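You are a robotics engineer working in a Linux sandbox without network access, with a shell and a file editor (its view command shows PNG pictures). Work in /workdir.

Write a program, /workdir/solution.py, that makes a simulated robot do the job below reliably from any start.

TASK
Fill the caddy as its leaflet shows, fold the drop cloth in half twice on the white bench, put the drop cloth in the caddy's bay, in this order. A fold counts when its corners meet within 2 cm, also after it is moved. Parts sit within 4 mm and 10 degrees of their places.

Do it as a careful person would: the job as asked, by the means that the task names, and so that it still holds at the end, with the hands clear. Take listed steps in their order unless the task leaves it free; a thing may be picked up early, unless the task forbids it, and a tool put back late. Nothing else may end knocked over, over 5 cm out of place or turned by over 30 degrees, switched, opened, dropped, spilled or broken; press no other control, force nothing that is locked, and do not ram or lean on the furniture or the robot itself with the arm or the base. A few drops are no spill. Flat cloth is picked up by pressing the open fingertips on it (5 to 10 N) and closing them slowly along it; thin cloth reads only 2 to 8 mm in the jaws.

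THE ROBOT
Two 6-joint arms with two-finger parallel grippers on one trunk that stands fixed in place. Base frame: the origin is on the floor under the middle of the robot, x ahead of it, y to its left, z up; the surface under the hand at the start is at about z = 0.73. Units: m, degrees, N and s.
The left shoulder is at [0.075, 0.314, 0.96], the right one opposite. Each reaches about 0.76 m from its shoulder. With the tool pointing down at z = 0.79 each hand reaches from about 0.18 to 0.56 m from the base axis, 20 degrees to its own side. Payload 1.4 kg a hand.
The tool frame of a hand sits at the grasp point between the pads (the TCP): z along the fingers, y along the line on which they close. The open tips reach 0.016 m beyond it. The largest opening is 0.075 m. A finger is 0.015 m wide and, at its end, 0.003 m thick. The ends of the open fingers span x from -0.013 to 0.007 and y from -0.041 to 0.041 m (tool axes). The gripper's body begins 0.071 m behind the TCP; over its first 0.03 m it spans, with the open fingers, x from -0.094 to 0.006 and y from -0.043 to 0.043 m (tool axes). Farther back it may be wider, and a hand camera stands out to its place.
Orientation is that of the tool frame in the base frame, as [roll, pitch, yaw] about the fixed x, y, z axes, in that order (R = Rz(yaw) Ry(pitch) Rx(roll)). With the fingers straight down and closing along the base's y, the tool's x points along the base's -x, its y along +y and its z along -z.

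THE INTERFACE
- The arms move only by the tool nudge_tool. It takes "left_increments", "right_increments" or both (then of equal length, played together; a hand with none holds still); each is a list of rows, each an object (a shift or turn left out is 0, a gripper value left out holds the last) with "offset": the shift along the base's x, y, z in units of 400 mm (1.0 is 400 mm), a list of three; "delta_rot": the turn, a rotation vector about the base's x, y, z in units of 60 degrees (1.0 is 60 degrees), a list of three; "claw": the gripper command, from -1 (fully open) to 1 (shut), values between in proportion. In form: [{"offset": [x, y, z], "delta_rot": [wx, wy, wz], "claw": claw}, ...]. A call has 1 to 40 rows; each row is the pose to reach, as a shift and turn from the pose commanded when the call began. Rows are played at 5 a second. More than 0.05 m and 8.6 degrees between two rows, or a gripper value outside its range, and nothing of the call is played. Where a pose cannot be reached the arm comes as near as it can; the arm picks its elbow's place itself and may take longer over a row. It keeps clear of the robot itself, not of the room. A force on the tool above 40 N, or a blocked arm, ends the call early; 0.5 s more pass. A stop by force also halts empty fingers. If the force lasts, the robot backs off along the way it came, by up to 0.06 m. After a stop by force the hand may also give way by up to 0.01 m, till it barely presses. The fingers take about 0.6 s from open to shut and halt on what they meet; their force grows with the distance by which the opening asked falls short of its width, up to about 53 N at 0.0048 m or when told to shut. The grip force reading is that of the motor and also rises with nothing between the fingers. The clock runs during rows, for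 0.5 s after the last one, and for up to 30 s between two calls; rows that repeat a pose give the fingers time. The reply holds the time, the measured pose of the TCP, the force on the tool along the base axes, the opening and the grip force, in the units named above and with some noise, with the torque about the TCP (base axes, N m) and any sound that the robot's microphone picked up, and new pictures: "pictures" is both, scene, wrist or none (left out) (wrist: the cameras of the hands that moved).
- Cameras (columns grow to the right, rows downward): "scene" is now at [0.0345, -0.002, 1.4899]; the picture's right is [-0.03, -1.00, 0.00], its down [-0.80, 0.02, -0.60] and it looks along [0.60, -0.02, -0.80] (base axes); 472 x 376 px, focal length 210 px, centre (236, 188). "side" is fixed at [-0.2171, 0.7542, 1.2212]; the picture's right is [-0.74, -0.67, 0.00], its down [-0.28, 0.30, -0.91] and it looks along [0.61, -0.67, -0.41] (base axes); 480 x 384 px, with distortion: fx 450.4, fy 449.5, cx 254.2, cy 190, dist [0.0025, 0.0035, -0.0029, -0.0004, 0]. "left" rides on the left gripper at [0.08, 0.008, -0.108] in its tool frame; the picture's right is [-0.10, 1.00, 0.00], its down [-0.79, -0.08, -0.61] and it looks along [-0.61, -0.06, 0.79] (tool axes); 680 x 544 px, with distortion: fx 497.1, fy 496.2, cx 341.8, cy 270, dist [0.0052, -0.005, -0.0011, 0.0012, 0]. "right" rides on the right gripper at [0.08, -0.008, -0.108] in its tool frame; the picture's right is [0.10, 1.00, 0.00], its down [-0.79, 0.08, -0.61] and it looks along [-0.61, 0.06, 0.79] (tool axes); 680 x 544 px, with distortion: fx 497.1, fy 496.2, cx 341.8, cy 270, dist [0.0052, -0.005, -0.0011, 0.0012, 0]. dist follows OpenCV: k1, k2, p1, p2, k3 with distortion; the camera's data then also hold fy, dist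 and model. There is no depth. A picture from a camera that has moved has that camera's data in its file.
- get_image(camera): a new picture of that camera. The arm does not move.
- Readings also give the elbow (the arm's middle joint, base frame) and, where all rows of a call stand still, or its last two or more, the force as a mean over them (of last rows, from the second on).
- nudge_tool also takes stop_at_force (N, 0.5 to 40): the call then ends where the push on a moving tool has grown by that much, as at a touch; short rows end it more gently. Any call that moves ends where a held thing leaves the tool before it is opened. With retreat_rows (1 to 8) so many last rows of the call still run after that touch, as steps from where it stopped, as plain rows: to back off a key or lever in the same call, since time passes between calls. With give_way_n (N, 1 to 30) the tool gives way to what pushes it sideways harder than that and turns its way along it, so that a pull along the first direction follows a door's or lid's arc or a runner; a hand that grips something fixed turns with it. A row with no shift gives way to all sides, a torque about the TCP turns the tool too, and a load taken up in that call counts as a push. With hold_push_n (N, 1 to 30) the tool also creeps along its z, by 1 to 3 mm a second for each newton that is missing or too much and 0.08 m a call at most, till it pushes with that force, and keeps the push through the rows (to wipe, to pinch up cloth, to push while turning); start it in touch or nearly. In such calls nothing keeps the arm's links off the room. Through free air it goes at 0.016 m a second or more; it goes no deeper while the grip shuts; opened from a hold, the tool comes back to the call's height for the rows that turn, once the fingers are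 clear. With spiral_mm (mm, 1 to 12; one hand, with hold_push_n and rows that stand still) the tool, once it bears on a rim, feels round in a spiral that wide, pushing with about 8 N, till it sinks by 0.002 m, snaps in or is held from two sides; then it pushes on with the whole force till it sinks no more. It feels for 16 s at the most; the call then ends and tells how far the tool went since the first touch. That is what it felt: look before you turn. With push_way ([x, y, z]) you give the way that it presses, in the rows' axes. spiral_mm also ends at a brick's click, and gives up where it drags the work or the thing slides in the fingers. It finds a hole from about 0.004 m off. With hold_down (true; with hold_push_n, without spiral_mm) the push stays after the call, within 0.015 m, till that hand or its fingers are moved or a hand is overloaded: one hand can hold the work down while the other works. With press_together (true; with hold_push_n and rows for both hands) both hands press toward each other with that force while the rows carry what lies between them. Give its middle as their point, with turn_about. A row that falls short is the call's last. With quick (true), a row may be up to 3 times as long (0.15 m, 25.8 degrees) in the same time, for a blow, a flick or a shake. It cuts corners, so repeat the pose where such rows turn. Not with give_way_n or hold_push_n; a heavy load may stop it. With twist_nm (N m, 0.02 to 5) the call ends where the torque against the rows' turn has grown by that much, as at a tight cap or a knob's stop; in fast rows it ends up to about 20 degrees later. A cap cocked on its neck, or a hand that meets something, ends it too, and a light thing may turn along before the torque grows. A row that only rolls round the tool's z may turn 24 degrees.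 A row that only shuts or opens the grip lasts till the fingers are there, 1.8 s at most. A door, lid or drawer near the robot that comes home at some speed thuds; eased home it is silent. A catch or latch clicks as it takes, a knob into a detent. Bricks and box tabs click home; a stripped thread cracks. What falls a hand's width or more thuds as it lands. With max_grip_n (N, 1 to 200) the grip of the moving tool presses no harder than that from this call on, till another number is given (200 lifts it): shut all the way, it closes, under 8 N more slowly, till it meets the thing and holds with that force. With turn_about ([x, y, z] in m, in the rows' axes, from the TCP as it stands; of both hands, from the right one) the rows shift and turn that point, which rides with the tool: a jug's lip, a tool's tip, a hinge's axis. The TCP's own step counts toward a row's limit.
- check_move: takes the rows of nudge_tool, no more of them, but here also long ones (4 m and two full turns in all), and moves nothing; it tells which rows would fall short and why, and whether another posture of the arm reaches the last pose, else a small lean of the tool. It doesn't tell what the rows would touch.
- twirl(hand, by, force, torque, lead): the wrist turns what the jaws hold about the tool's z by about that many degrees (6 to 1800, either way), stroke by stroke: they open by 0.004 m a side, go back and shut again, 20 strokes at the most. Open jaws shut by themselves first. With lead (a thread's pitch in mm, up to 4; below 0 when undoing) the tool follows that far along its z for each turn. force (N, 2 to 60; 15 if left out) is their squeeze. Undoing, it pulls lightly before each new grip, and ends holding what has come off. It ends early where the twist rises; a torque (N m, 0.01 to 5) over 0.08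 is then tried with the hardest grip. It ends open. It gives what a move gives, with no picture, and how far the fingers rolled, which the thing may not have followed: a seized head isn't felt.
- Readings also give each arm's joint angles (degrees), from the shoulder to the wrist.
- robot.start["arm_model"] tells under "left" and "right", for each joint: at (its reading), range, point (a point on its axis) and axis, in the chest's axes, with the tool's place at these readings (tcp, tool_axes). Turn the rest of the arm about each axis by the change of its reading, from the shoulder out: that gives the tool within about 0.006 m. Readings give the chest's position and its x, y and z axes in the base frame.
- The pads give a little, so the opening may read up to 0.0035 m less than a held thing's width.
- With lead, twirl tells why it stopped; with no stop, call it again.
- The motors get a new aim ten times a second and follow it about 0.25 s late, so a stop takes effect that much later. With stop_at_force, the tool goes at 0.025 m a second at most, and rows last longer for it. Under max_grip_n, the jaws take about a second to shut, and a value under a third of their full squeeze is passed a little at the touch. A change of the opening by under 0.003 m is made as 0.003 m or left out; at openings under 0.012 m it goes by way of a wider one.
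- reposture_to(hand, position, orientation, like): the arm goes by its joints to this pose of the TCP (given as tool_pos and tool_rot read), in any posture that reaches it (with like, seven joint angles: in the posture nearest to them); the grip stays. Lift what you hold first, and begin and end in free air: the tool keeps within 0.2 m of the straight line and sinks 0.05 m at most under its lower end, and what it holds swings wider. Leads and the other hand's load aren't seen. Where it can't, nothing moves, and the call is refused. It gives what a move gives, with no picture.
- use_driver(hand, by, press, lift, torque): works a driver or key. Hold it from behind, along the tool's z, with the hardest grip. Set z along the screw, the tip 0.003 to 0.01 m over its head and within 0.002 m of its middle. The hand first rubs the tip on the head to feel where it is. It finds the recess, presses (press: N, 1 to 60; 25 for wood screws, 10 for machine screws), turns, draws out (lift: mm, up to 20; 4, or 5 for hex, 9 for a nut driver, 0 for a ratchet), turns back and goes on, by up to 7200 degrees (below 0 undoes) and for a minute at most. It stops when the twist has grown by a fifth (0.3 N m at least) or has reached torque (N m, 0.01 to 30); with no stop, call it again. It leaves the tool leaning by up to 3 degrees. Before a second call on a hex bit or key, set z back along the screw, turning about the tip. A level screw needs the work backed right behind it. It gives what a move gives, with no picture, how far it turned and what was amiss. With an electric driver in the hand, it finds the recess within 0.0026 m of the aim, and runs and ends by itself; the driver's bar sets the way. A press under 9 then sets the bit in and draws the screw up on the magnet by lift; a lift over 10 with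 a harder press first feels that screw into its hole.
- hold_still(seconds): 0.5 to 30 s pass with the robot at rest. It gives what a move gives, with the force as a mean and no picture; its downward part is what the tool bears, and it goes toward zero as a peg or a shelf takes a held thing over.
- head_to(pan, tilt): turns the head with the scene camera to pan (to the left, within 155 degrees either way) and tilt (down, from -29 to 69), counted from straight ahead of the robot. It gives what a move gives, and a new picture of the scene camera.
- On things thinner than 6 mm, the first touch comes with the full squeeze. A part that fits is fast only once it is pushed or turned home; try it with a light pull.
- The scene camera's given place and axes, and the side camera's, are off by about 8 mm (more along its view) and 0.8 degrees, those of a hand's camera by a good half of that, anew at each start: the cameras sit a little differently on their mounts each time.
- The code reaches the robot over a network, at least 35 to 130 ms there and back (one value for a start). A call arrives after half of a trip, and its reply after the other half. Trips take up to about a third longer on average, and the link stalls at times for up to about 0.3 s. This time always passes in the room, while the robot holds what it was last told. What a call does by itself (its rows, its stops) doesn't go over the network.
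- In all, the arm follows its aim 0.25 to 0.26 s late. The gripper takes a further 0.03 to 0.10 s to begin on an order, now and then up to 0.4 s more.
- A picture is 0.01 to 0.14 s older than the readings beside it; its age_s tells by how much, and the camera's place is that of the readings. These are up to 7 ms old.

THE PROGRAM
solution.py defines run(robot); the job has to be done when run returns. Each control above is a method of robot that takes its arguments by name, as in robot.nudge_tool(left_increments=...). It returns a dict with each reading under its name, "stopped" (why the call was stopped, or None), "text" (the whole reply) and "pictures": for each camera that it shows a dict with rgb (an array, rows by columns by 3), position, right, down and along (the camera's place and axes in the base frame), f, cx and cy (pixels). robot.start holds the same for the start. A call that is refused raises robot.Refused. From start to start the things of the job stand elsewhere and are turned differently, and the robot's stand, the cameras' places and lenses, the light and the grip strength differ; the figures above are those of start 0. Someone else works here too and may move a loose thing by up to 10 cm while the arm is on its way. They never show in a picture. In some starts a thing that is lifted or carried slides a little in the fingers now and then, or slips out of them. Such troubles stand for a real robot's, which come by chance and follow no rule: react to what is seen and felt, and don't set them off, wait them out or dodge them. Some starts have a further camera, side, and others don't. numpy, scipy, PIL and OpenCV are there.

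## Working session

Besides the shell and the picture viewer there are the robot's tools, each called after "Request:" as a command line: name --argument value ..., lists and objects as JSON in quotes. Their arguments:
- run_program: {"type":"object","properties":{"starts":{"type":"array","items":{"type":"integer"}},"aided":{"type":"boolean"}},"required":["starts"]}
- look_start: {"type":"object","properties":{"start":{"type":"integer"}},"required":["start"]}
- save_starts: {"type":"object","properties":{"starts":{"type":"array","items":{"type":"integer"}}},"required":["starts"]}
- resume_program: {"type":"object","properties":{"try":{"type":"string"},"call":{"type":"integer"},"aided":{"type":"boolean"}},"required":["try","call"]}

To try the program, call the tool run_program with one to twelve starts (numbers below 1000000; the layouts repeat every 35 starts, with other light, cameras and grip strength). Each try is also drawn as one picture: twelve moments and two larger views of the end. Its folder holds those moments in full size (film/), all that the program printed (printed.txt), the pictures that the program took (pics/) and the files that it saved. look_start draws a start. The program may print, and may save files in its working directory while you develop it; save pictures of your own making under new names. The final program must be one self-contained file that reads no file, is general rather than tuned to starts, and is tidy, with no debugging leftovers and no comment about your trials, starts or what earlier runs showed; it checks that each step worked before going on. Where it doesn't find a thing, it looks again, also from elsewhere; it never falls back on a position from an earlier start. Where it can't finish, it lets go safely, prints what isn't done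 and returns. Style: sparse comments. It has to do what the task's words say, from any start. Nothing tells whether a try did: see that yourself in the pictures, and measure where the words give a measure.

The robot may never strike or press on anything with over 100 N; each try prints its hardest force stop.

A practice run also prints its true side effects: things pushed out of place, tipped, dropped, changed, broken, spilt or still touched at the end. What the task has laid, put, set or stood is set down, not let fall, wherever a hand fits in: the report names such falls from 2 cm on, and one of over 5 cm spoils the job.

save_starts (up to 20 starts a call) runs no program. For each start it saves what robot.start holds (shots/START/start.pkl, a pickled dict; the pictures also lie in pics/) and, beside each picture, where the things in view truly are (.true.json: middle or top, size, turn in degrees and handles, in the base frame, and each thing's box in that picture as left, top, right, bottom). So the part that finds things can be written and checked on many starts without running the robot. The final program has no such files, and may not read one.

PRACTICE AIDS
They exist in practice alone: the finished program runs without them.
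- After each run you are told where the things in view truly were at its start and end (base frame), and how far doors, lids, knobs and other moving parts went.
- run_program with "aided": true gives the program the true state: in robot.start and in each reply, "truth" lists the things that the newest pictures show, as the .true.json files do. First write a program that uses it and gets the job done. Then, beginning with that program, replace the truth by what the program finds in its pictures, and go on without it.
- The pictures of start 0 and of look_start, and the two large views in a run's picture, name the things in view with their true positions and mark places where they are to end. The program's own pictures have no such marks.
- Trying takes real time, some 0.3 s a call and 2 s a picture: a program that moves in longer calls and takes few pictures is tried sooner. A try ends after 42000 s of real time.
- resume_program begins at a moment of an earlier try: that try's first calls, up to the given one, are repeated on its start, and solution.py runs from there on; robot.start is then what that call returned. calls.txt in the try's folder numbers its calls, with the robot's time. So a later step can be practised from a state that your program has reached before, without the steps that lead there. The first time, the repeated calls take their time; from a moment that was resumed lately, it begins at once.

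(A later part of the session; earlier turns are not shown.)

```bash
cd /workdir; cat src/q_fold.py
```

```text
# -------------------------------------------------------- folding the cloth

EMPTY, TWO_LAYERS, FOUR_LAYERS = 0.0008, 0.0025, 0.0038


class Folder(Filler):
    """Folds the cloth by lifting its middle and draping it, and carries it by its corners."""

    def plan(self, *wanted, **options):
        poses, lack = fit_attitudes(self.world, *wanted, **options)
        if lack > 0.016:
            raise Trouble('the hands have no room at the cloth')
        return poses

    def stance(self, wishes, firmness, width, pressing=False):
        """A pose for each hand's wish of fingertips and attitude."""
        tips = {arm: [tip + 0.03 * UP * pressing, tip] for arm, (tip, _) in wishes.items()}
        poses = self.plan(tips, {arm: [wish] * 2 for arm, (_, wish) in wishes.items()}, np.array(firmness), width, pressing)
        return {arm: (p[1], R[1]) for arm, (p, R) in poses.items()}

    def locate(self, guess, reach, spots, height, lean=0.0):
        """The cloth near where it is expected. Each hand looks from over its spot along its heading, if need be from elsewhere."""
        for higher, swing in ((0, 0), (0.05, 0.4), (0.05, -0.4)):
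            wishes = {arm: (spot + (height + higher) * UP, attitude(heading + swing, lean)) for arm, (spot, heading) in spots.items()}
            with suppress(Trouble):
                goals = self.stance(wishes, 1, OPEN)
                self.travel(goals, openings=dict.fromkeys(goals, OPEN), rest=2, pictures='wrist')
                found, share = fit_landmark(guess, [self.picture(arm) for arm in goals], reach)
                report(self, 'located', found, share)  #D
                if share > 0.4:
                    return found
        raise Trouble('the cloth does not lie as it should')

    def bear_down(self, arms, force, **options):
        return self.send({arm: list(np.linspace(arm.aim, arm.pushing(-force * UP), 4)[1:]) for arm in arms}, max_grip_n=200, **options)

    def lift_fingers(self, poses):
        self.send({arm: list(np.linspace(arm.aim, arm.q + arm.lag[:, 0], 3)) for arm in poses})
        self.move({arm: arm.line([arm.raised(p, R, p[2] + 0.008)]) for arm, (p, R) in poses.items()}, 0.25, rest=1)

    def press_on(self, arm, pose, cloth, spot, force):
        """Press the open fingertips on the cloth, again and again till the picture shows them on the spot."""
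        p, R = pose
        for attempt in range(7):
            self.reach({arm: arm.raised(p, R, p[2] + 0.007)}, 0.001, speed=0.25)
            self.move({arm: arm.line([(p - 0.004 * UP, R)])}, 0.15, free=False)
            self.bear_down([arm], force, pictures='wrist')
            seen = fingertips_on(cloth, self.picture(arm), spot[2])
            report(self, 'set', arm, cloth, seen, spot)  #D
            error = at_height(cloth.world(seen) - cloth.world(spot), 0) if seen is not None else 0 * UP
            if attempt == 6 or abs(error @ R[:, 1]) < 0.001 + 0.0002 * attempt and norm(error) < 0.0028 + 0.0003 * attempt:
                return p, R
            self.lift_fingers({arm: (p, R)})
            p = p - (0.8 if attempt < 1 else 0.5) * error

    def set_fingers(self, cloth, pinches, force):
        """Each hand in turn comes to press where its pinch is to be."""
        poses = self.stance({arm: (cloth.world(spot), attitude(cloth.place[2] + heading, radians(lean)))
                             for arm, (spot, heading, lean, _) in pinches.items()}, [3, 1, 1], 0.04, pressing=True)
        for arm, (p, R) in poses.items():
            self.travel({arm: arm.raised(p, R, p[2] + 0.04)}, stay=True, openings={arm: pinches[arm][-1]})
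        self.reach({arm: arm.raised(p, R, p[2] + 0.016) for arm, (p, R) in poses.items()}, tries=1)
        return {arm: self.press_on(arm, pose, cloth, pinches[arm][0], force) for arm, pose in poses.items()}

    def slide_fingers(self, openings, force):
        """Bring the pressing fingertips slowly to these openings."""
        for _ in range(3):
            if self.grip(openings, max(2, round(max(abs(arm.width - width) for arm, width in openings.items()) / 0.004))):
                return
            if max(abs(arm.width - width) for arm, width in openings.items()) < 0.004:
                return
            self.bear_down(openings, force, openings={arm: arm.width for arm in openings})

    def pinch(self, poses, force, least=EMPTY):
        """Close the fingertips along the cloth. A hand that gets too little spreads it again and tries beside the spot."""
        openings = {arm: arm.opening for arm in poses}
        for shift in (0, 0, 0.0025, -0.0025):
            if min(arm.opening for arm in poses) == 0:
                self.slide_fingers({arm: openings[arm] + 0.004 for arm in poses}, force)
                self.lift_fingers(poses)
                self.grip({arm: openings[arm] for arm in poses})
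                force += 1
                for arm, (p, R) in poses.items():
                    p = p + shift * R[:, 1] + 0.003 * unit(at_height(R[:, 2], 0))
                    self.move({arm: arm.line([arm.raised(p, R, p[2] + 0.007), (p - 0.004 * UP, R)])}, 0.15, free=False)
                self.bear_down(poses, force)
            self.slide_fingers(dict.fromkeys(poses, 0), force)
            note(self, 'closed', *poses)  #D
            report(self, 'led')  #D
            poses = {arm: pose for arm, pose in poses.items() if arm.width < least}
            if not poses:
                return
        raise Trouble('the fingers get no hold of all layers of the cloth')

    def carry(self, poses, stages):
        """Lead the hands through the poses, in stages that each end at a pose and have a speed."""
        first = 1
        for last, speed in stages:
            for _ in range(3):
                arrived = self.move({arm: arm.line(list(zip(p, R))[first:last + 1]) for arm, (p, R) in poses.items()}, speed, rest=2)
                if min(arm.width for arm in poses) < EMPTY:
                    raise Trouble('the cloth has slipped from the fingers')
                if arrived:
                    break
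                first += min(last - first, 1 + sum(norm(p[first:last + 1] - arm.pose()[0], axis=1) for arm, (p, _) in poses.items()).argmin())
            report(self, 'carried', last, poses)  #D
            if max(norm(arm.pose()[0] - p[last]) for arm, (p, _) in poses.items()) > 0.03:
                raise Blocked('the hands were stopped with the cloth')
            first = last + 1

    def drape(self, hang, goal, way, spin, drag, twist=0.0):
        """Lift the cloth till it hangs, turn it, and lay it down along way so that the hands end at goal.

        Letting the right hand trail by twist as the cloth touches down shifts its layers sideways.
        """
        starts = {arm: present(arm) for arm in self.arms}
        middle = np.mean([tip for tip, _ in starts.values()], 0)
        begin, top = goal - (hang + drag + 0.02) * way, BENCH + hang + 0.024
        bent, end = at_height(begin + 0.04 * way, top - 0.042), at_height(goal, BENCH + 0.009)
        centres = [at_height(middle, z) for z in (middle[2], BENCH + 0.25 * hang, BENCH + 0.65 * hang)]
        centres += [*np.linspace(at_height(middle, top), at_height(begin, top), 4), at_height(begin, top - 0.012), *np.linspace(bent, end, 5)]
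        turns = spin * np.clip((np.arange(13) - 3) / 3, 0, 1)
        trailing, twists = np.interp(range(13), (8, 12), (0, radians(35))), np.interp(range(13), (2, 6, 8, 12), (0, twist, twist, 0))
        tips, wishes = {}, {}
        for arm, (tip, (heading, *lean)) in starts.items():
            tips[arm] = centres + about(UP, turns) @ at_height(tip - middle, 0) + np.outer(twists, 0.008 * arm.side * UP)
            leans = about(UP, turns) @ [*lean, 0] - np.outer(trailing + twists * (arm is self.right), way)
            wishes[arm] = np.c_[heading + turns, leans[:, :2]]
        weights = np.array([(10, 10, 10)] + [(0.8, 0.4, 0.4)] * 5 + [(1.2, 2.5, 0.6)] * 3 + [(0.8, 0.4, 0.4)] * 4)
        self.carry(self.plan(tips, wishes, weights, 0, yaw=bearing(way)), ((3, 0.5), (6, 0.5), (8, 0.25), (12, 0.4)))

    def release(self, arms, aside, opening=0.024):
        """Open the fingers and draw them out of the cloth."""
        self.grip(dict.fromkeys(arms, opening), 2)
        paths = {}
        for arm in arms:
            p, R = arm.pose()
            out = p - 0.025 * R[:, 2] + 0.012 * aside
            paths[arm] = arm.line([arm.raised(out, R, out[2] + height) for height in (0.001, 0.05)])
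        self.move(paths, 0.4)

    def find_sheet(self):
        self.park(*self.arms)
        sheet = follow_landmark(self.world.sheet, self.look_round(0, 56), radians(np.arange(-24, 25, 4)))
        spots = {arm: (sheet.world([0, 0.135 * arm.side, 0]), sheet.place[2] - arm.side * pi / 2) for arm in self.arms}
        return self.locate(sheet, 0.05, spots, 0.2)

    def fold_once(self, sheet):
        """Gives the folded cloth as it lies."""
        site = first_site(self.world, *self.arms)
        yaw, way = site.place[2], level(site.place[2])
        pinches = {arm: ((0, (Sheet.HALF[1] - 0.018) * arm.side, 0.001), -arm.side * pi / 2, 15, 0.042) for arm in self.arms}
        poses = self.set_fingers(sheet, pinches, 6)
        self.pinch(poses, 6)
        self.lift_fingers(poses)
        self.drape(0.1855, site.world([0.185, 0, 0]), way, yaw - sheet.place[2], 0.03, radians(12))
        self.release(self.arms, way)
        self.park(self.right)
        return self.locate(site, 0.06, {self.left: (site.world([-0.02, 0, 0]), yaw)}, 0.17)

    def take_middle(self, half, pinches):
        poses = self.set_fingers(half, pinches, 9)
        self.pinch({self.left: poses[self.left]}, 9, TWO_LAYERS)
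        self.pinch({self.right: poses[self.right]}, 9)
        self.lift_fingers(poses)

    def fold_again(self, half):
        """The left hand keeps hold of the new crease. Gives the folded cloth as it lies."""
        site = second_site(self.world, self.right)
        yaw, way = site.place[2], level(site.place[2] + pi / 2)
        left, right = self.arms
        pinches = {right: ((0.178, -0.0005, 0.003), pi, 26, 0.043), left: ((0.019, -0.0003, 0.002), 0, 27, 0.042)}
        self.take_middle(half, pinches)
        report(self, 'pinched')  #D
        self.drape(0.128, site.world([0.0915, 0.135, 0]), way, yaw - half.place[2], 0.025)
        self.release([right], way)
        self.rest_crease(way)
        return self.locate(site, 0.025, {self.right: (site.world([-0.025, -0.035, 0]), yaw + 0.7)}, 0.1, 0.3)

    def rest_crease(self, way):
        """Let the folded cloth lie by itself for a moment, and take the loop of its crease again."""
        left, (p, R) = self.left, self.left.pose()
        astride = p + 0.003 * way + (0.018 * abs(R[2, 1]) - 0.004) * UP, R
        self.grip({left: 0.014}, 2)
        self.move({left: left.line([astride])}, 0.15, {left: 0.036}, free=False)
        self.move({left: left.line([(astride[0] - 0.02 * R[:, 2], R)])}, 0.25, rest=6)
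        report(self, 'bench')  #D
        self.reach({left: astride}, tries=1, speed=0.2, rest=1)
        self.grip({left: 0.018}, 3)
        self.reach({left: (p, R)}, tries=1, speed=0.15)
        self.grip({left: 0}, 4)
        report(self, 'again')  #D

    def take_corners(self, quarter):
        """The left hand raises the crease till the corners stand up as a flap, and the right takes them by their faces."""
        left, right = self.arms
        corner, (crease, held) = quarter.world([0.004, 0.008, 0]), present(left)
        edge = unit(at_height(crease - 0.012 * level(quarter.place[2]) - corner, 0))
        slant = radians(50)
        heading = bearing(edge) - slant
        base = level(heading)
        length, inset = (crease - corner) @ edge + 0.003, (crease - corner) @ np.cross(edge, UP)
        top = corner + (length * cos(slant) + inset * sin(slant)) * base + (length * sin(slant) - inset * cos(slant) + 0.008) * UP
        spot = corner + 0.034 * base + 0.017 * UP
        poses = self.stance({right: (spot, attitude(heading, radians(45))), left: (top, attitude(heading - 0.3, radians(25), heading + pi))},
                            [[[2]], [[0.6]]], 0.07)
        p, R = poses[right]
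        self.travel({right: tip_pose(spot - 0.05 * base + 0.06 * UP, attitude_of(R) - np.r_[0, 0.25 * base[:2]])})
        rising = [tip_pose(crease + t * (top - crease), held + t * wrap(attitude_of(poses[left][1]) - held)) for t in (0.25, 0.5, 0.75, 1)]
        self.move({left: left.line(rising)}, 0.4)
        self.reach({left: rising[-1]}, tries=1)
        self.reach({right: (p - 0.032 * base + 0.02 * UP, R)}, tries=1)
        for deeper in (0, 0.008, 0.016):
            self.reach({right: (p + deeper * base, R)}, tries=2, speed=0.3, openings={right: OPEN})
            self.grip({right: 0}, 6)
            self.send({right: [right.aim] * 2}, {right: 0})
            report(self, 'corners', deeper)  #D
            if right.width > FOUR_LAYERS:
                break
            self.grip({right: OPEN}, 4)
        else:
            raise Trouble('the fingers do not get all corners of the cloth')
        self.move({left: left.line(rising[-2::-1])}, 0.5)
        self.release([left], edge)
        self.park(left)

    def laying(self, goal):
        """The way on which the right hand hangs the cloth and lays it down at goal, and how awkward that is."""
        tip, (heading, *lean) = present(self.right)
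        inward = level(goal.place[2] + radians(16))
        end = goal.world([0.02, 0.033, goal.floor + 0.011])
        begin, hanging = end + 0.182 * inward, BENCH + goal.floor + 0.207
        top = hanging + (0.09 if goal.floor else 0.035)
        over = at_height(tip + 0.07 * unit(np.r_[lean, 0]), top)
        tips = [*np.linspace(tip, over, 4), *np.linspace(over, at_height(begin, top), 4)[1:]]
        tips += [at_height(begin + t * (end - begin), hanging + drop * (end[2] - hanging))
                 for t, drop in ((0, 0), (0.2, 0.15), (0.5, 0.45), (0.8, 0.78), (1, 1))]
        last = unwound(self.right, end, bearing(inward) + pi / 2)
        keys = [np.r_[heading, lean], np.r_[heading, np.multiply(lean, 0.3)], attitude(last, 0.4, bearing(inward)), attitude(last, 0.8, bearing(inward))]
        wishes = np.stack([np.interp(range(12), (0, 3, 6, 8, 11), np.repeat(column, (1, 1, 2, 1))) for column in np.transpose(keys)], 1)
        weights = np.array([(10, 10, 10)] + [(1, 0.4, 0.4)] * 10 + [(1.5, 1, 1)])
        poses, lack = fit_attitudes(self.world, {self.right: tips}, {self.right: wishes}, weights, 0.01)
        change = wrap(attitude_of(poses[self.right][1][-1]) - wishes[-1])
        return 100 * lack + abs(change[0]) + norm(change[1:]), poses, goal

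    def lay(self, *goals):
        """Lay the cloth down at the handiest of the goals, and give that."""
        cost, poses, goal = min((self.laying(goal) for goal in goals), key=lambda option: option[0])
        log('   GAPS cost %.2f' % cost)  #D
        if cost > 3.5:
            raise Trouble('the hand has no room to lay the cloth down')
        self.carry(poses, ((3, 0.5), (7, 0.5), (11, 0.35)))
        return goal

    def stow(self):
        self.refind_caddy()
        caddy = self.world.caddy
        goal = self.lay(*(Quarter([*caddy.world([0.065 * side, 0.055 - 0.09 * side, 0])[:2], caddy.place[2] + side * pi / 2], Caddy.FLOOR)
                          for side in (1, -1)))
        self.release([self.right], 0 * UP, 0.016)
        report(self, 'bay')  #D
        middle = goal.world([0.09, 0.065, 0])
        heading = bearing(middle - self.right.base)
        return self.locate(goal, 0.04, {self.right: (middle - 0.08 * level(heading), heading)}, 0.2)
```

```bash
cd /workdir; cat src/a_base.py src/b_arm.py
```

```text
"""Fill the paint caddy, fold the drop cloth twice and lay it in the caddy's bay."""
from contextlib import contextmanager, suppress
from copy import copy
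from functools import cache, reduce
from itertools import chain, product
from typing import NamedTuple

import cv2
import numpy as np
from numpy import cos, pi, radians, sin
from numpy.linalg import norm
from scipy import ndimage
from scipy.optimize import least_squares
from scipy.spatial.transform import Rotation

BENCH = 0.73
EAST, NORTH, UP = np.eye(3)
OPEN = 0.075


class Trouble(Exception):
    """A step could not be done."""


class Blocked(Trouble):
    """The arm did not get where it was sent."""


class Dropped(Exception):
    """What the hand held is gone."""


# ---------------------------------------------------------------- geometry

def turn(vector):
    return Rotation.from_rotvec(vector).as_matrix()


def turn_of(matrix):
    return Rotation.from_matrix(matrix).as_rotvec()


def about(axis, angle):
    angle = np.asarray(angle)[..., None, None]
    cross = np.cross(np.eye(3), axis)
    return np.eye(3) + sin(angle) * cross + (1 - cos(angle)) * (cross @ cross)


def unit(v):
    return v / np.maximum(norm(v, axis=-1, keepdims=True), 1e-12)


def level(angle):
    """Horizontal unit vectors."""
    return np.stack([cos(angle), sin(angle), np.zeros_like(angle)], -1)


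def bearing(v):
    return np.arctan2(v[..., 1], v[..., 0])


def wrap(angle):
    return (angle + pi) % (2 * pi) - pi


def at_height(point, z):
    return np.array([point[0], point[1], z])


def frame_along(axis, side):
    x = unit(np.cross(side, axis))
    return np.c_[x, np.cross(axis, x), axis]


def hand_frame(heading, pitch):
    """Fingers down, then leaning forward by pitch towards heading."""
    return about(UP, heading) @ about(NORTH, pi - pitch)


# -------------------------------------------------------------- kinematics

SHOULDER, UPPER_ARM, FOREARM, WRIST = np.array([[0.02, 0, 0.96], [0, 0, 0.264], [0.245, 0, 0.06], [0.074, 0, 0]])
TOOL_OFFSET = np.array([0.044, 0, 0.1663])
TOOL_AT_ZERO = about(NORTH, pi / 2)
STIFFNESS = np.array([80, 80, 80, 10, 10, 10])
JOINT_LOW = radians([-140, -88, -72, -88, -88, -118])
JOINT_HIGH = radians([140, 118, 85, 88, 88, 118])


def forward(base, q):
    """TCP, tool axes, and a point and an axis for each joint; for one or many postures."""
    q = np.moveaxis(q, -1, 0)
    swing = about(UP, q[0])
    upper, fore, wrist = (swing @ about(NORTH, angle) for angle in np.cumsum(q[1:4], 0))
    R = wrist @ about(UP, q[4]) @ about(EAST, q[5]) @ TOOL_AT_ZERO
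    zero = np.zeros_like(R[..., 0])
    points = base + np.cumsum([zero, swing @ SHOULDER, upper @ UPPER_ARM, fore @ FOREARM, wrist @ WRIST, zero], 0)
    axes = np.array([swing[..., 2], swing[..., 1], swing[..., 1], swing[..., 1], wrist[..., 2], R[..., 2]])
    return points[5] + R @ TOOL_OFFSET, R, points, axes


def inverse(base, p, R):
    """Joint angles for one or many tool poses; the elbow bends past its limit where the arm is too short."""
    centre = p - R @ TOOL_OFFSET - base
    swing = bearing(centre)
    M = about(UP, -swing) @ R @ TOOL_AT_ZERO.T
    dip = np.arctan2(-M[..., 2, 0], M[..., 0, 0])
    r = np.hypot(centre[..., 0], centre[..., 1]) - SHOULDER[0] - WRIST[0] * cos(dip)
    z = centre[..., 2] - SHOULDER[2] + WRIST[0] * sin(dip)
    upper, fore = norm(UPPER_ARM), norm(FOREARM)
    stretch = (r * r + z * z - upper ** 2 - fore ** 2) / (2 * upper * fore)
    bend = np.arccos(np.clip(stretch, -1, 1)) - np.sqrt(np.maximum(stretch - 1, 0))
    lift = np.arctan2(r, z) - np.arctan2(fore * sin(bend), upper + fore * cos(bend))
    elbow = bend - np.arctan2(FOREARM[0], FOREARM[2])
    return np.stack([swing, lift, elbow, dip - lift - elbow, np.arcsin(np.clip(M[..., 1, 0], -1, 1)),
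                     np.arctan2(-M[..., 1, 2], M[..., 1, 1])], -1)


def margins(q):
    return np.minimum(q - JOINT_LOW, JOINT_HIGH - q)


class Arm:
    """One arm: its calibration, and commands that lead each joint by its friction lag."""

    def __init__(self, name, start):
        self.name = name
        self.side = 1 if name == 'left' else -1
        self.base = np.array([0.06, 0.3 * self.side, 0])
        self.offsets, self.shift, self.tilt = np.zeros(6), np.zeros(3), np.zeros(3)
        self.read(start)
        self.aim = self.q.copy()
        self.opening = OPEN
        self.lag = np.stack([np.zeros(6), radians([0.25, 1.1, 0.8, 0.6, 0.7, 0.7])], 1)
        self.lag_cov = np.tile(np.diag(radians([0.3, 0.25]) ** 2), (6, 1, 1))
        camera = start['pictures'][name]
        p, R = forward(self.base, self.q)[:2]
        self.eye = R.T @ (camera['position'] - p), R.T @ camera_axes(camera)
        self.attempt, self.failures, self.shyness = None, [], 0

    @contextmanager
    def wary(self):
        """If the step fails, keep away from the pose that was attempted, and from the trunk if the arm was stopped."""
        try:
            yield
        except Trouble as trouble:
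            log('TROUBLE', trouble)  #D
            self.failures.append(self.attempt)
            self.shyness += 0.005 * isinstance(trouble, Blocked)

    def take_heart(self):
        self.failures, self.shyness = [], 0

    def read(self, reply):
        R = Rotation.from_euler('xyz', reply[self.name + '_tool_rot'], degrees=True).as_matrix()
        self.q = inverse(self.base, np.array(reply[self.name + '_tool_pos']), R)
        self.width = reply[self.name + '_width']
        self.force = np.array(reply[self.name + '_contact_force'])

    @property
    def mount(self):
        """The shift and turn by which the whole arm is off."""
        pivot, R = self.base + 0.96 * UP, turn(self.tilt + [0.002 * self.side, -0.015, 0])
        return pivot - R @ pivot + self.shift, R

    def chain(self, q=None):
        """Like forward, but as the arm truly stands."""
        origin, M = self.mount
        p, R, points, axes = forward(self.base, (self.q if q is None else q) + self.offsets)
        return p @ M.T + origin, M @ R, points @ M.T + origin, axes @ M.T

    def pose(self, q=None):
        return self.chain(q)[:2]

    def joints(self, p, R):
        origin, M = self.mount
        return inverse(self.base, (p - origin) @ M, M.T @ R) - self.offsets

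    def slack(self, p, R):
        """How far the joints stay from their limits, in radians; negative out of reach."""
        return margins(self.joints(p, R)).min(-1)

    def jacobian(self, point):
        """How a point that rides with the tool moves with each joint."""
        _, _, origins, axes = self.chain()
        return np.cross(axes, point - origins).T

    def raised(self, p, R, z):
        """The pose lifted to at least that height, and drawn in as far as the reach demands."""
        if z <= p[2]:
            return p, R
        points = at_height(p, z) - np.outer(np.arange(0, 0.15, 0.005), level(bearing(p - self.base)))
        return points[np.argmax(self.slack(points, R) > 0.03)], R

    def line(self, poses, start=None):
        """Joint path along straight lines through the poses."""
        q = self.q if start is None else start
        path, (p0, R0) = [q[None]], self.pose(q)
        for p, R in poses:
            w = turn_of(R @ R0.T)
            t = np.linspace(0, 1, 2 + int(max(norm(p - p0) / 0.01, norm(w) / 0.04)))[1:, None]
            path.append(self.joints(p0 + t * (p - p0), turn(t * w) @ R0))
            p0, R0 = p, R
        return self.checked(np.vstack(path))

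    def arc(self, pose, start=None):
        """Joint path that turns all joints evenly."""
        q, goal = self.q if start is None else start, self.joints(*pose)
        return self.checked(np.linspace(q, goal, 2 + int(np.abs(goal - q).max() / 0.03)))

    def checked(self, path):
        if (margins(path[1:]) + [0, 0, 0.2, 0, 0, 0]).min() < -0.07:
            raise Trouble(f'the {self.name} hand cannot reach')
        return path

    def effort(self, path):
        """Progress along a joint path, in rows at full speed."""
        p, R = forward(self.base, path)[:2]
        shifts, turns = norm(np.diff(p, axis=0), axis=1), norm(turn_of(R[1:] @ R[:-1].mT), axis=1)
        return np.r_[0, np.cumsum(np.maximum(shifts / 0.04, turns / 0.125) + 1e-6)]

    def lead(self, path):
        """Commands that drag the joints along the path."""
        middle, half = self.lag.T
        aims, aim, q = [], self.aim, self.q
        for goal in path:
            moving = np.abs(goal - q) > 0.08 * half + radians(0.02)
            aim = np.where(moving, goal + middle + half * np.sign(goal - q), aim)
            q = np.where(moving, goal, q)
            aims.append(np.clip(aim, JOINT_LOW, JOINT_HIGH))
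        return aims

    def pushing(self, force):
        """The command with which the fingertips press with this force where they are."""
        p, R, origins, axes = forward(self.base, self.q + self.offsets)
        give = np.cross(axes, p + 0.014 * R[:, 2] - origins) @ force / STIFFNESS
        middle, half = self.lag.T
        return self.q + middle + give + np.clip(give, -half, half)

    def learn(self, before, aims):
        """Update each joint's dead band from the lag that is left after a free move."""
        middle, half = self.lag.T
        if np.abs(self.aim - self.q - middle).max() > radians(5):
            return
        q, way = before, np.zeros(6)
        for aim in aims:
            dragged = np.clip(q, aim - middle - half, aim - middle + half)
            way = np.where(np.abs(dragged - q) > 1e-4, np.sign(dragged - q), way)
            q = dragged
        for j in np.flatnonzero(way):
            h = np.array([1, way[j]])
            travel = min(np.abs(self.q - before).max(), 0.5)
            cov = self.lag_cov[j] + np.diag(radians([0.3, 0.15]) ** 2) * (travel + 0.02)
            gain = cov @ h / (h @ cov @ h + radians(0.15) ** 2)
            self.lag[j] += gain * (self.aim[j] - self.q[j] - h @ self.lag[j])
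            self.lag_cov[j] = cov - np.outer(gain, h @ cov)
        self.lag[:, 1] = np.clip(self.lag[:, 1], radians(0.1), radians(2))
        self.lag[:, 0] = np.clip(self.lag[:, 0], *(self.aim - self.q + np.outer([-1.2, 1.2], self.lag[:, 1])))

    def forget_aim(self):
        """The robot has reset its command to about where the arm is."""
        self.aim = self.q.copy()
        self.lag[:, 0] = 0
        self.lag_cov[:] = np.diag(radians([0.6, 0.1]) ** 2)


def camera_axes(picture):
    u, _, vt = np.linalg.svd(np.c_[picture['right'], picture['down'], picture['along']])
    return u @ vt


class Body:
    """Plays joint paths on the robot."""

    def __init__(self, robot):
        self.robot = robot
        self.left, self.right = self.arms = Arm('left', robot.start), Arm('right', robot.start)
        self.reply = robot.start

    def call(self, control, **arguments):
        self.reply = getattr(self.robot, control)(**arguments)
        for arm in self.arms:
            arm.read(self.reply)
        return self.reply

    def send(self, aims, openings=None, **options):
        """One call through the commanded joint angles; steps that are too long are split."""
        poses = {arm: [forward(arm.base, q)[:2] for q in [arm.aim, *aims[arm]]] for arm in aims}
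        count = len(next(iter(aims.values())))
        widths = {arm: np.r_[arm.opening, np.broadcast_to((openings or {}).get(arm, arm.opening), count)] for arm in aims}
        rows = {arm: [] for arm in aims}
        for i in range(count):
            steps = {arm: (way[i + 1][0] - way[i][0], turn_of(way[i + 1][1] @ way[i][1].T)) for arm, way in poses.items()}
            parts = 1 + int(max(max(norm(d) / 0.049, norm(w) / 0.147) for d, w in steps.values()))
            for arm, (d, w) in steps.items():
                p, R = poses[arm][i]
                rows[arm] += [(p + t * d, turn(t * w) @ R, widths[arm][i + 1]) for t in np.arange(1, parts + 1) / parts]
        origin = {arm: poses[arm][0] for arm in aims}
        total = len(next(iter(rows.values())))
        for first in range(0, total, 40):
            arguments = dict(options)
            if first + 40 < total:
                arguments.pop('pictures', None)
            for arm in aims:
                p0, R0 = origin[arm]
                arguments[arm.name + '_increments'] = [
                    {'offset': ((p - p0) / 0.4).tolist(), 'delta_rot': (turn_of(R @ R0.T) * 3 / pi).tolist(),
                     'claw': float(np.clip(1 - 2 * width / OPEN, -1, 1))} for p, R, width in rows[arm][first:first + 40]]
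                origin[arm] = rows[arm][first:first + 40][-1][:2]
            reply = self.call('nudge_tool', **arguments)
            short = [arm for arm in aims if reply['stopped'] or f'{arm.name} hand out of reach' in reply['text']]
            for arm in aims:
                arm.aim, arm.opening = aims[arm][-1], widths[arm][-1]
            for arm in short:
                arm.forget_aim()
            if short:
                return False
        return True

    def move(self, paths, speed=1.0, openings=None, free=True, rest=0, **options):
        """Run joint paths together, easing in and out. False if the robot stopped short."""
        efforts = {arm: arm.effort(path) for arm, path in paths.items()}
        length = max(effort[-1] for effort in efforts.values()) / speed
        pace = [1.0]
        while sum(pace) < length:
            i = np.arange(len(pace) + 1)
            pace = np.minimum(1, np.minimum(0.5 * (i + 1), 0.25 * 2.0 ** i[::-1]))
        t = np.r_[np.cumsum(pace) / sum(pace), np.ones(rest)]
        before = {arm: arm.q for arm in paths}
        aims = {arm: arm.lead(np.stack([np.interp(t * efforts[arm][-1], efforts[arm], joint) for joint in path.T], 1))
                for arm, path in paths.items()}
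        done = self.send(aims, openings, **options)
        if done and free:
            for arm in paths:
                arm.learn(before[arm], aims[arm])
        return done

    def reach(self, goals, within=0.002, tries=3, speed=0.5, **options):
        """Straight to the goal poses, then correct what is left."""
        for _ in range(tries):
            if not self.move({arm: arm.line([pose]) for arm, pose in goals.items()}, speed, **options):
                return False
            goals = {arm: (p, R) for arm, (p, R) in goals.items()
                     if norm(arm.pose()[0] - p) > within or norm(turn_of(arm.pose()[1] @ R.T)) > 10 * within}
            if not goals:
                break
        return True

    def inch(self, arm, *steps, free=True, **options):
        """Turn a few joints by these steps in turn, while their friction holds the others."""
        middle, half = arm.lag.T
        before, q, aims = arm.q, arm.q, []
        for step in steps:
            rows = 2 + int(np.abs(step).max() / 0.015)
            aims += list(q + middle + half * np.sign(step) + np.outer(np.arange(1, rows + 1) / rows, step))
            q = q + step
        done = self.send({arm: aims + aims[-1:]}, **options)
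        if done and free:
            arm.learn(before, aims)
        return done

    def ease(self, *arms):
        """Stop pushing, without moving."""
        return self.send({arm: [arm.q + arm.lag[:, 0]] * 2 for arm in arms})

    def grip(self, openings, rows=1, **options):
        """Change the openings evenly over some rows while the arms stand still."""
        ramps = {arm: np.linspace(min(arm.opening, arm.width) if width < arm.width else arm.width, width, rows + 1)[1:]
                 for arm, width in openings.items()}
        return self.send({arm: [arm.aim] * rows for arm in openings}, ramps, **options)
```

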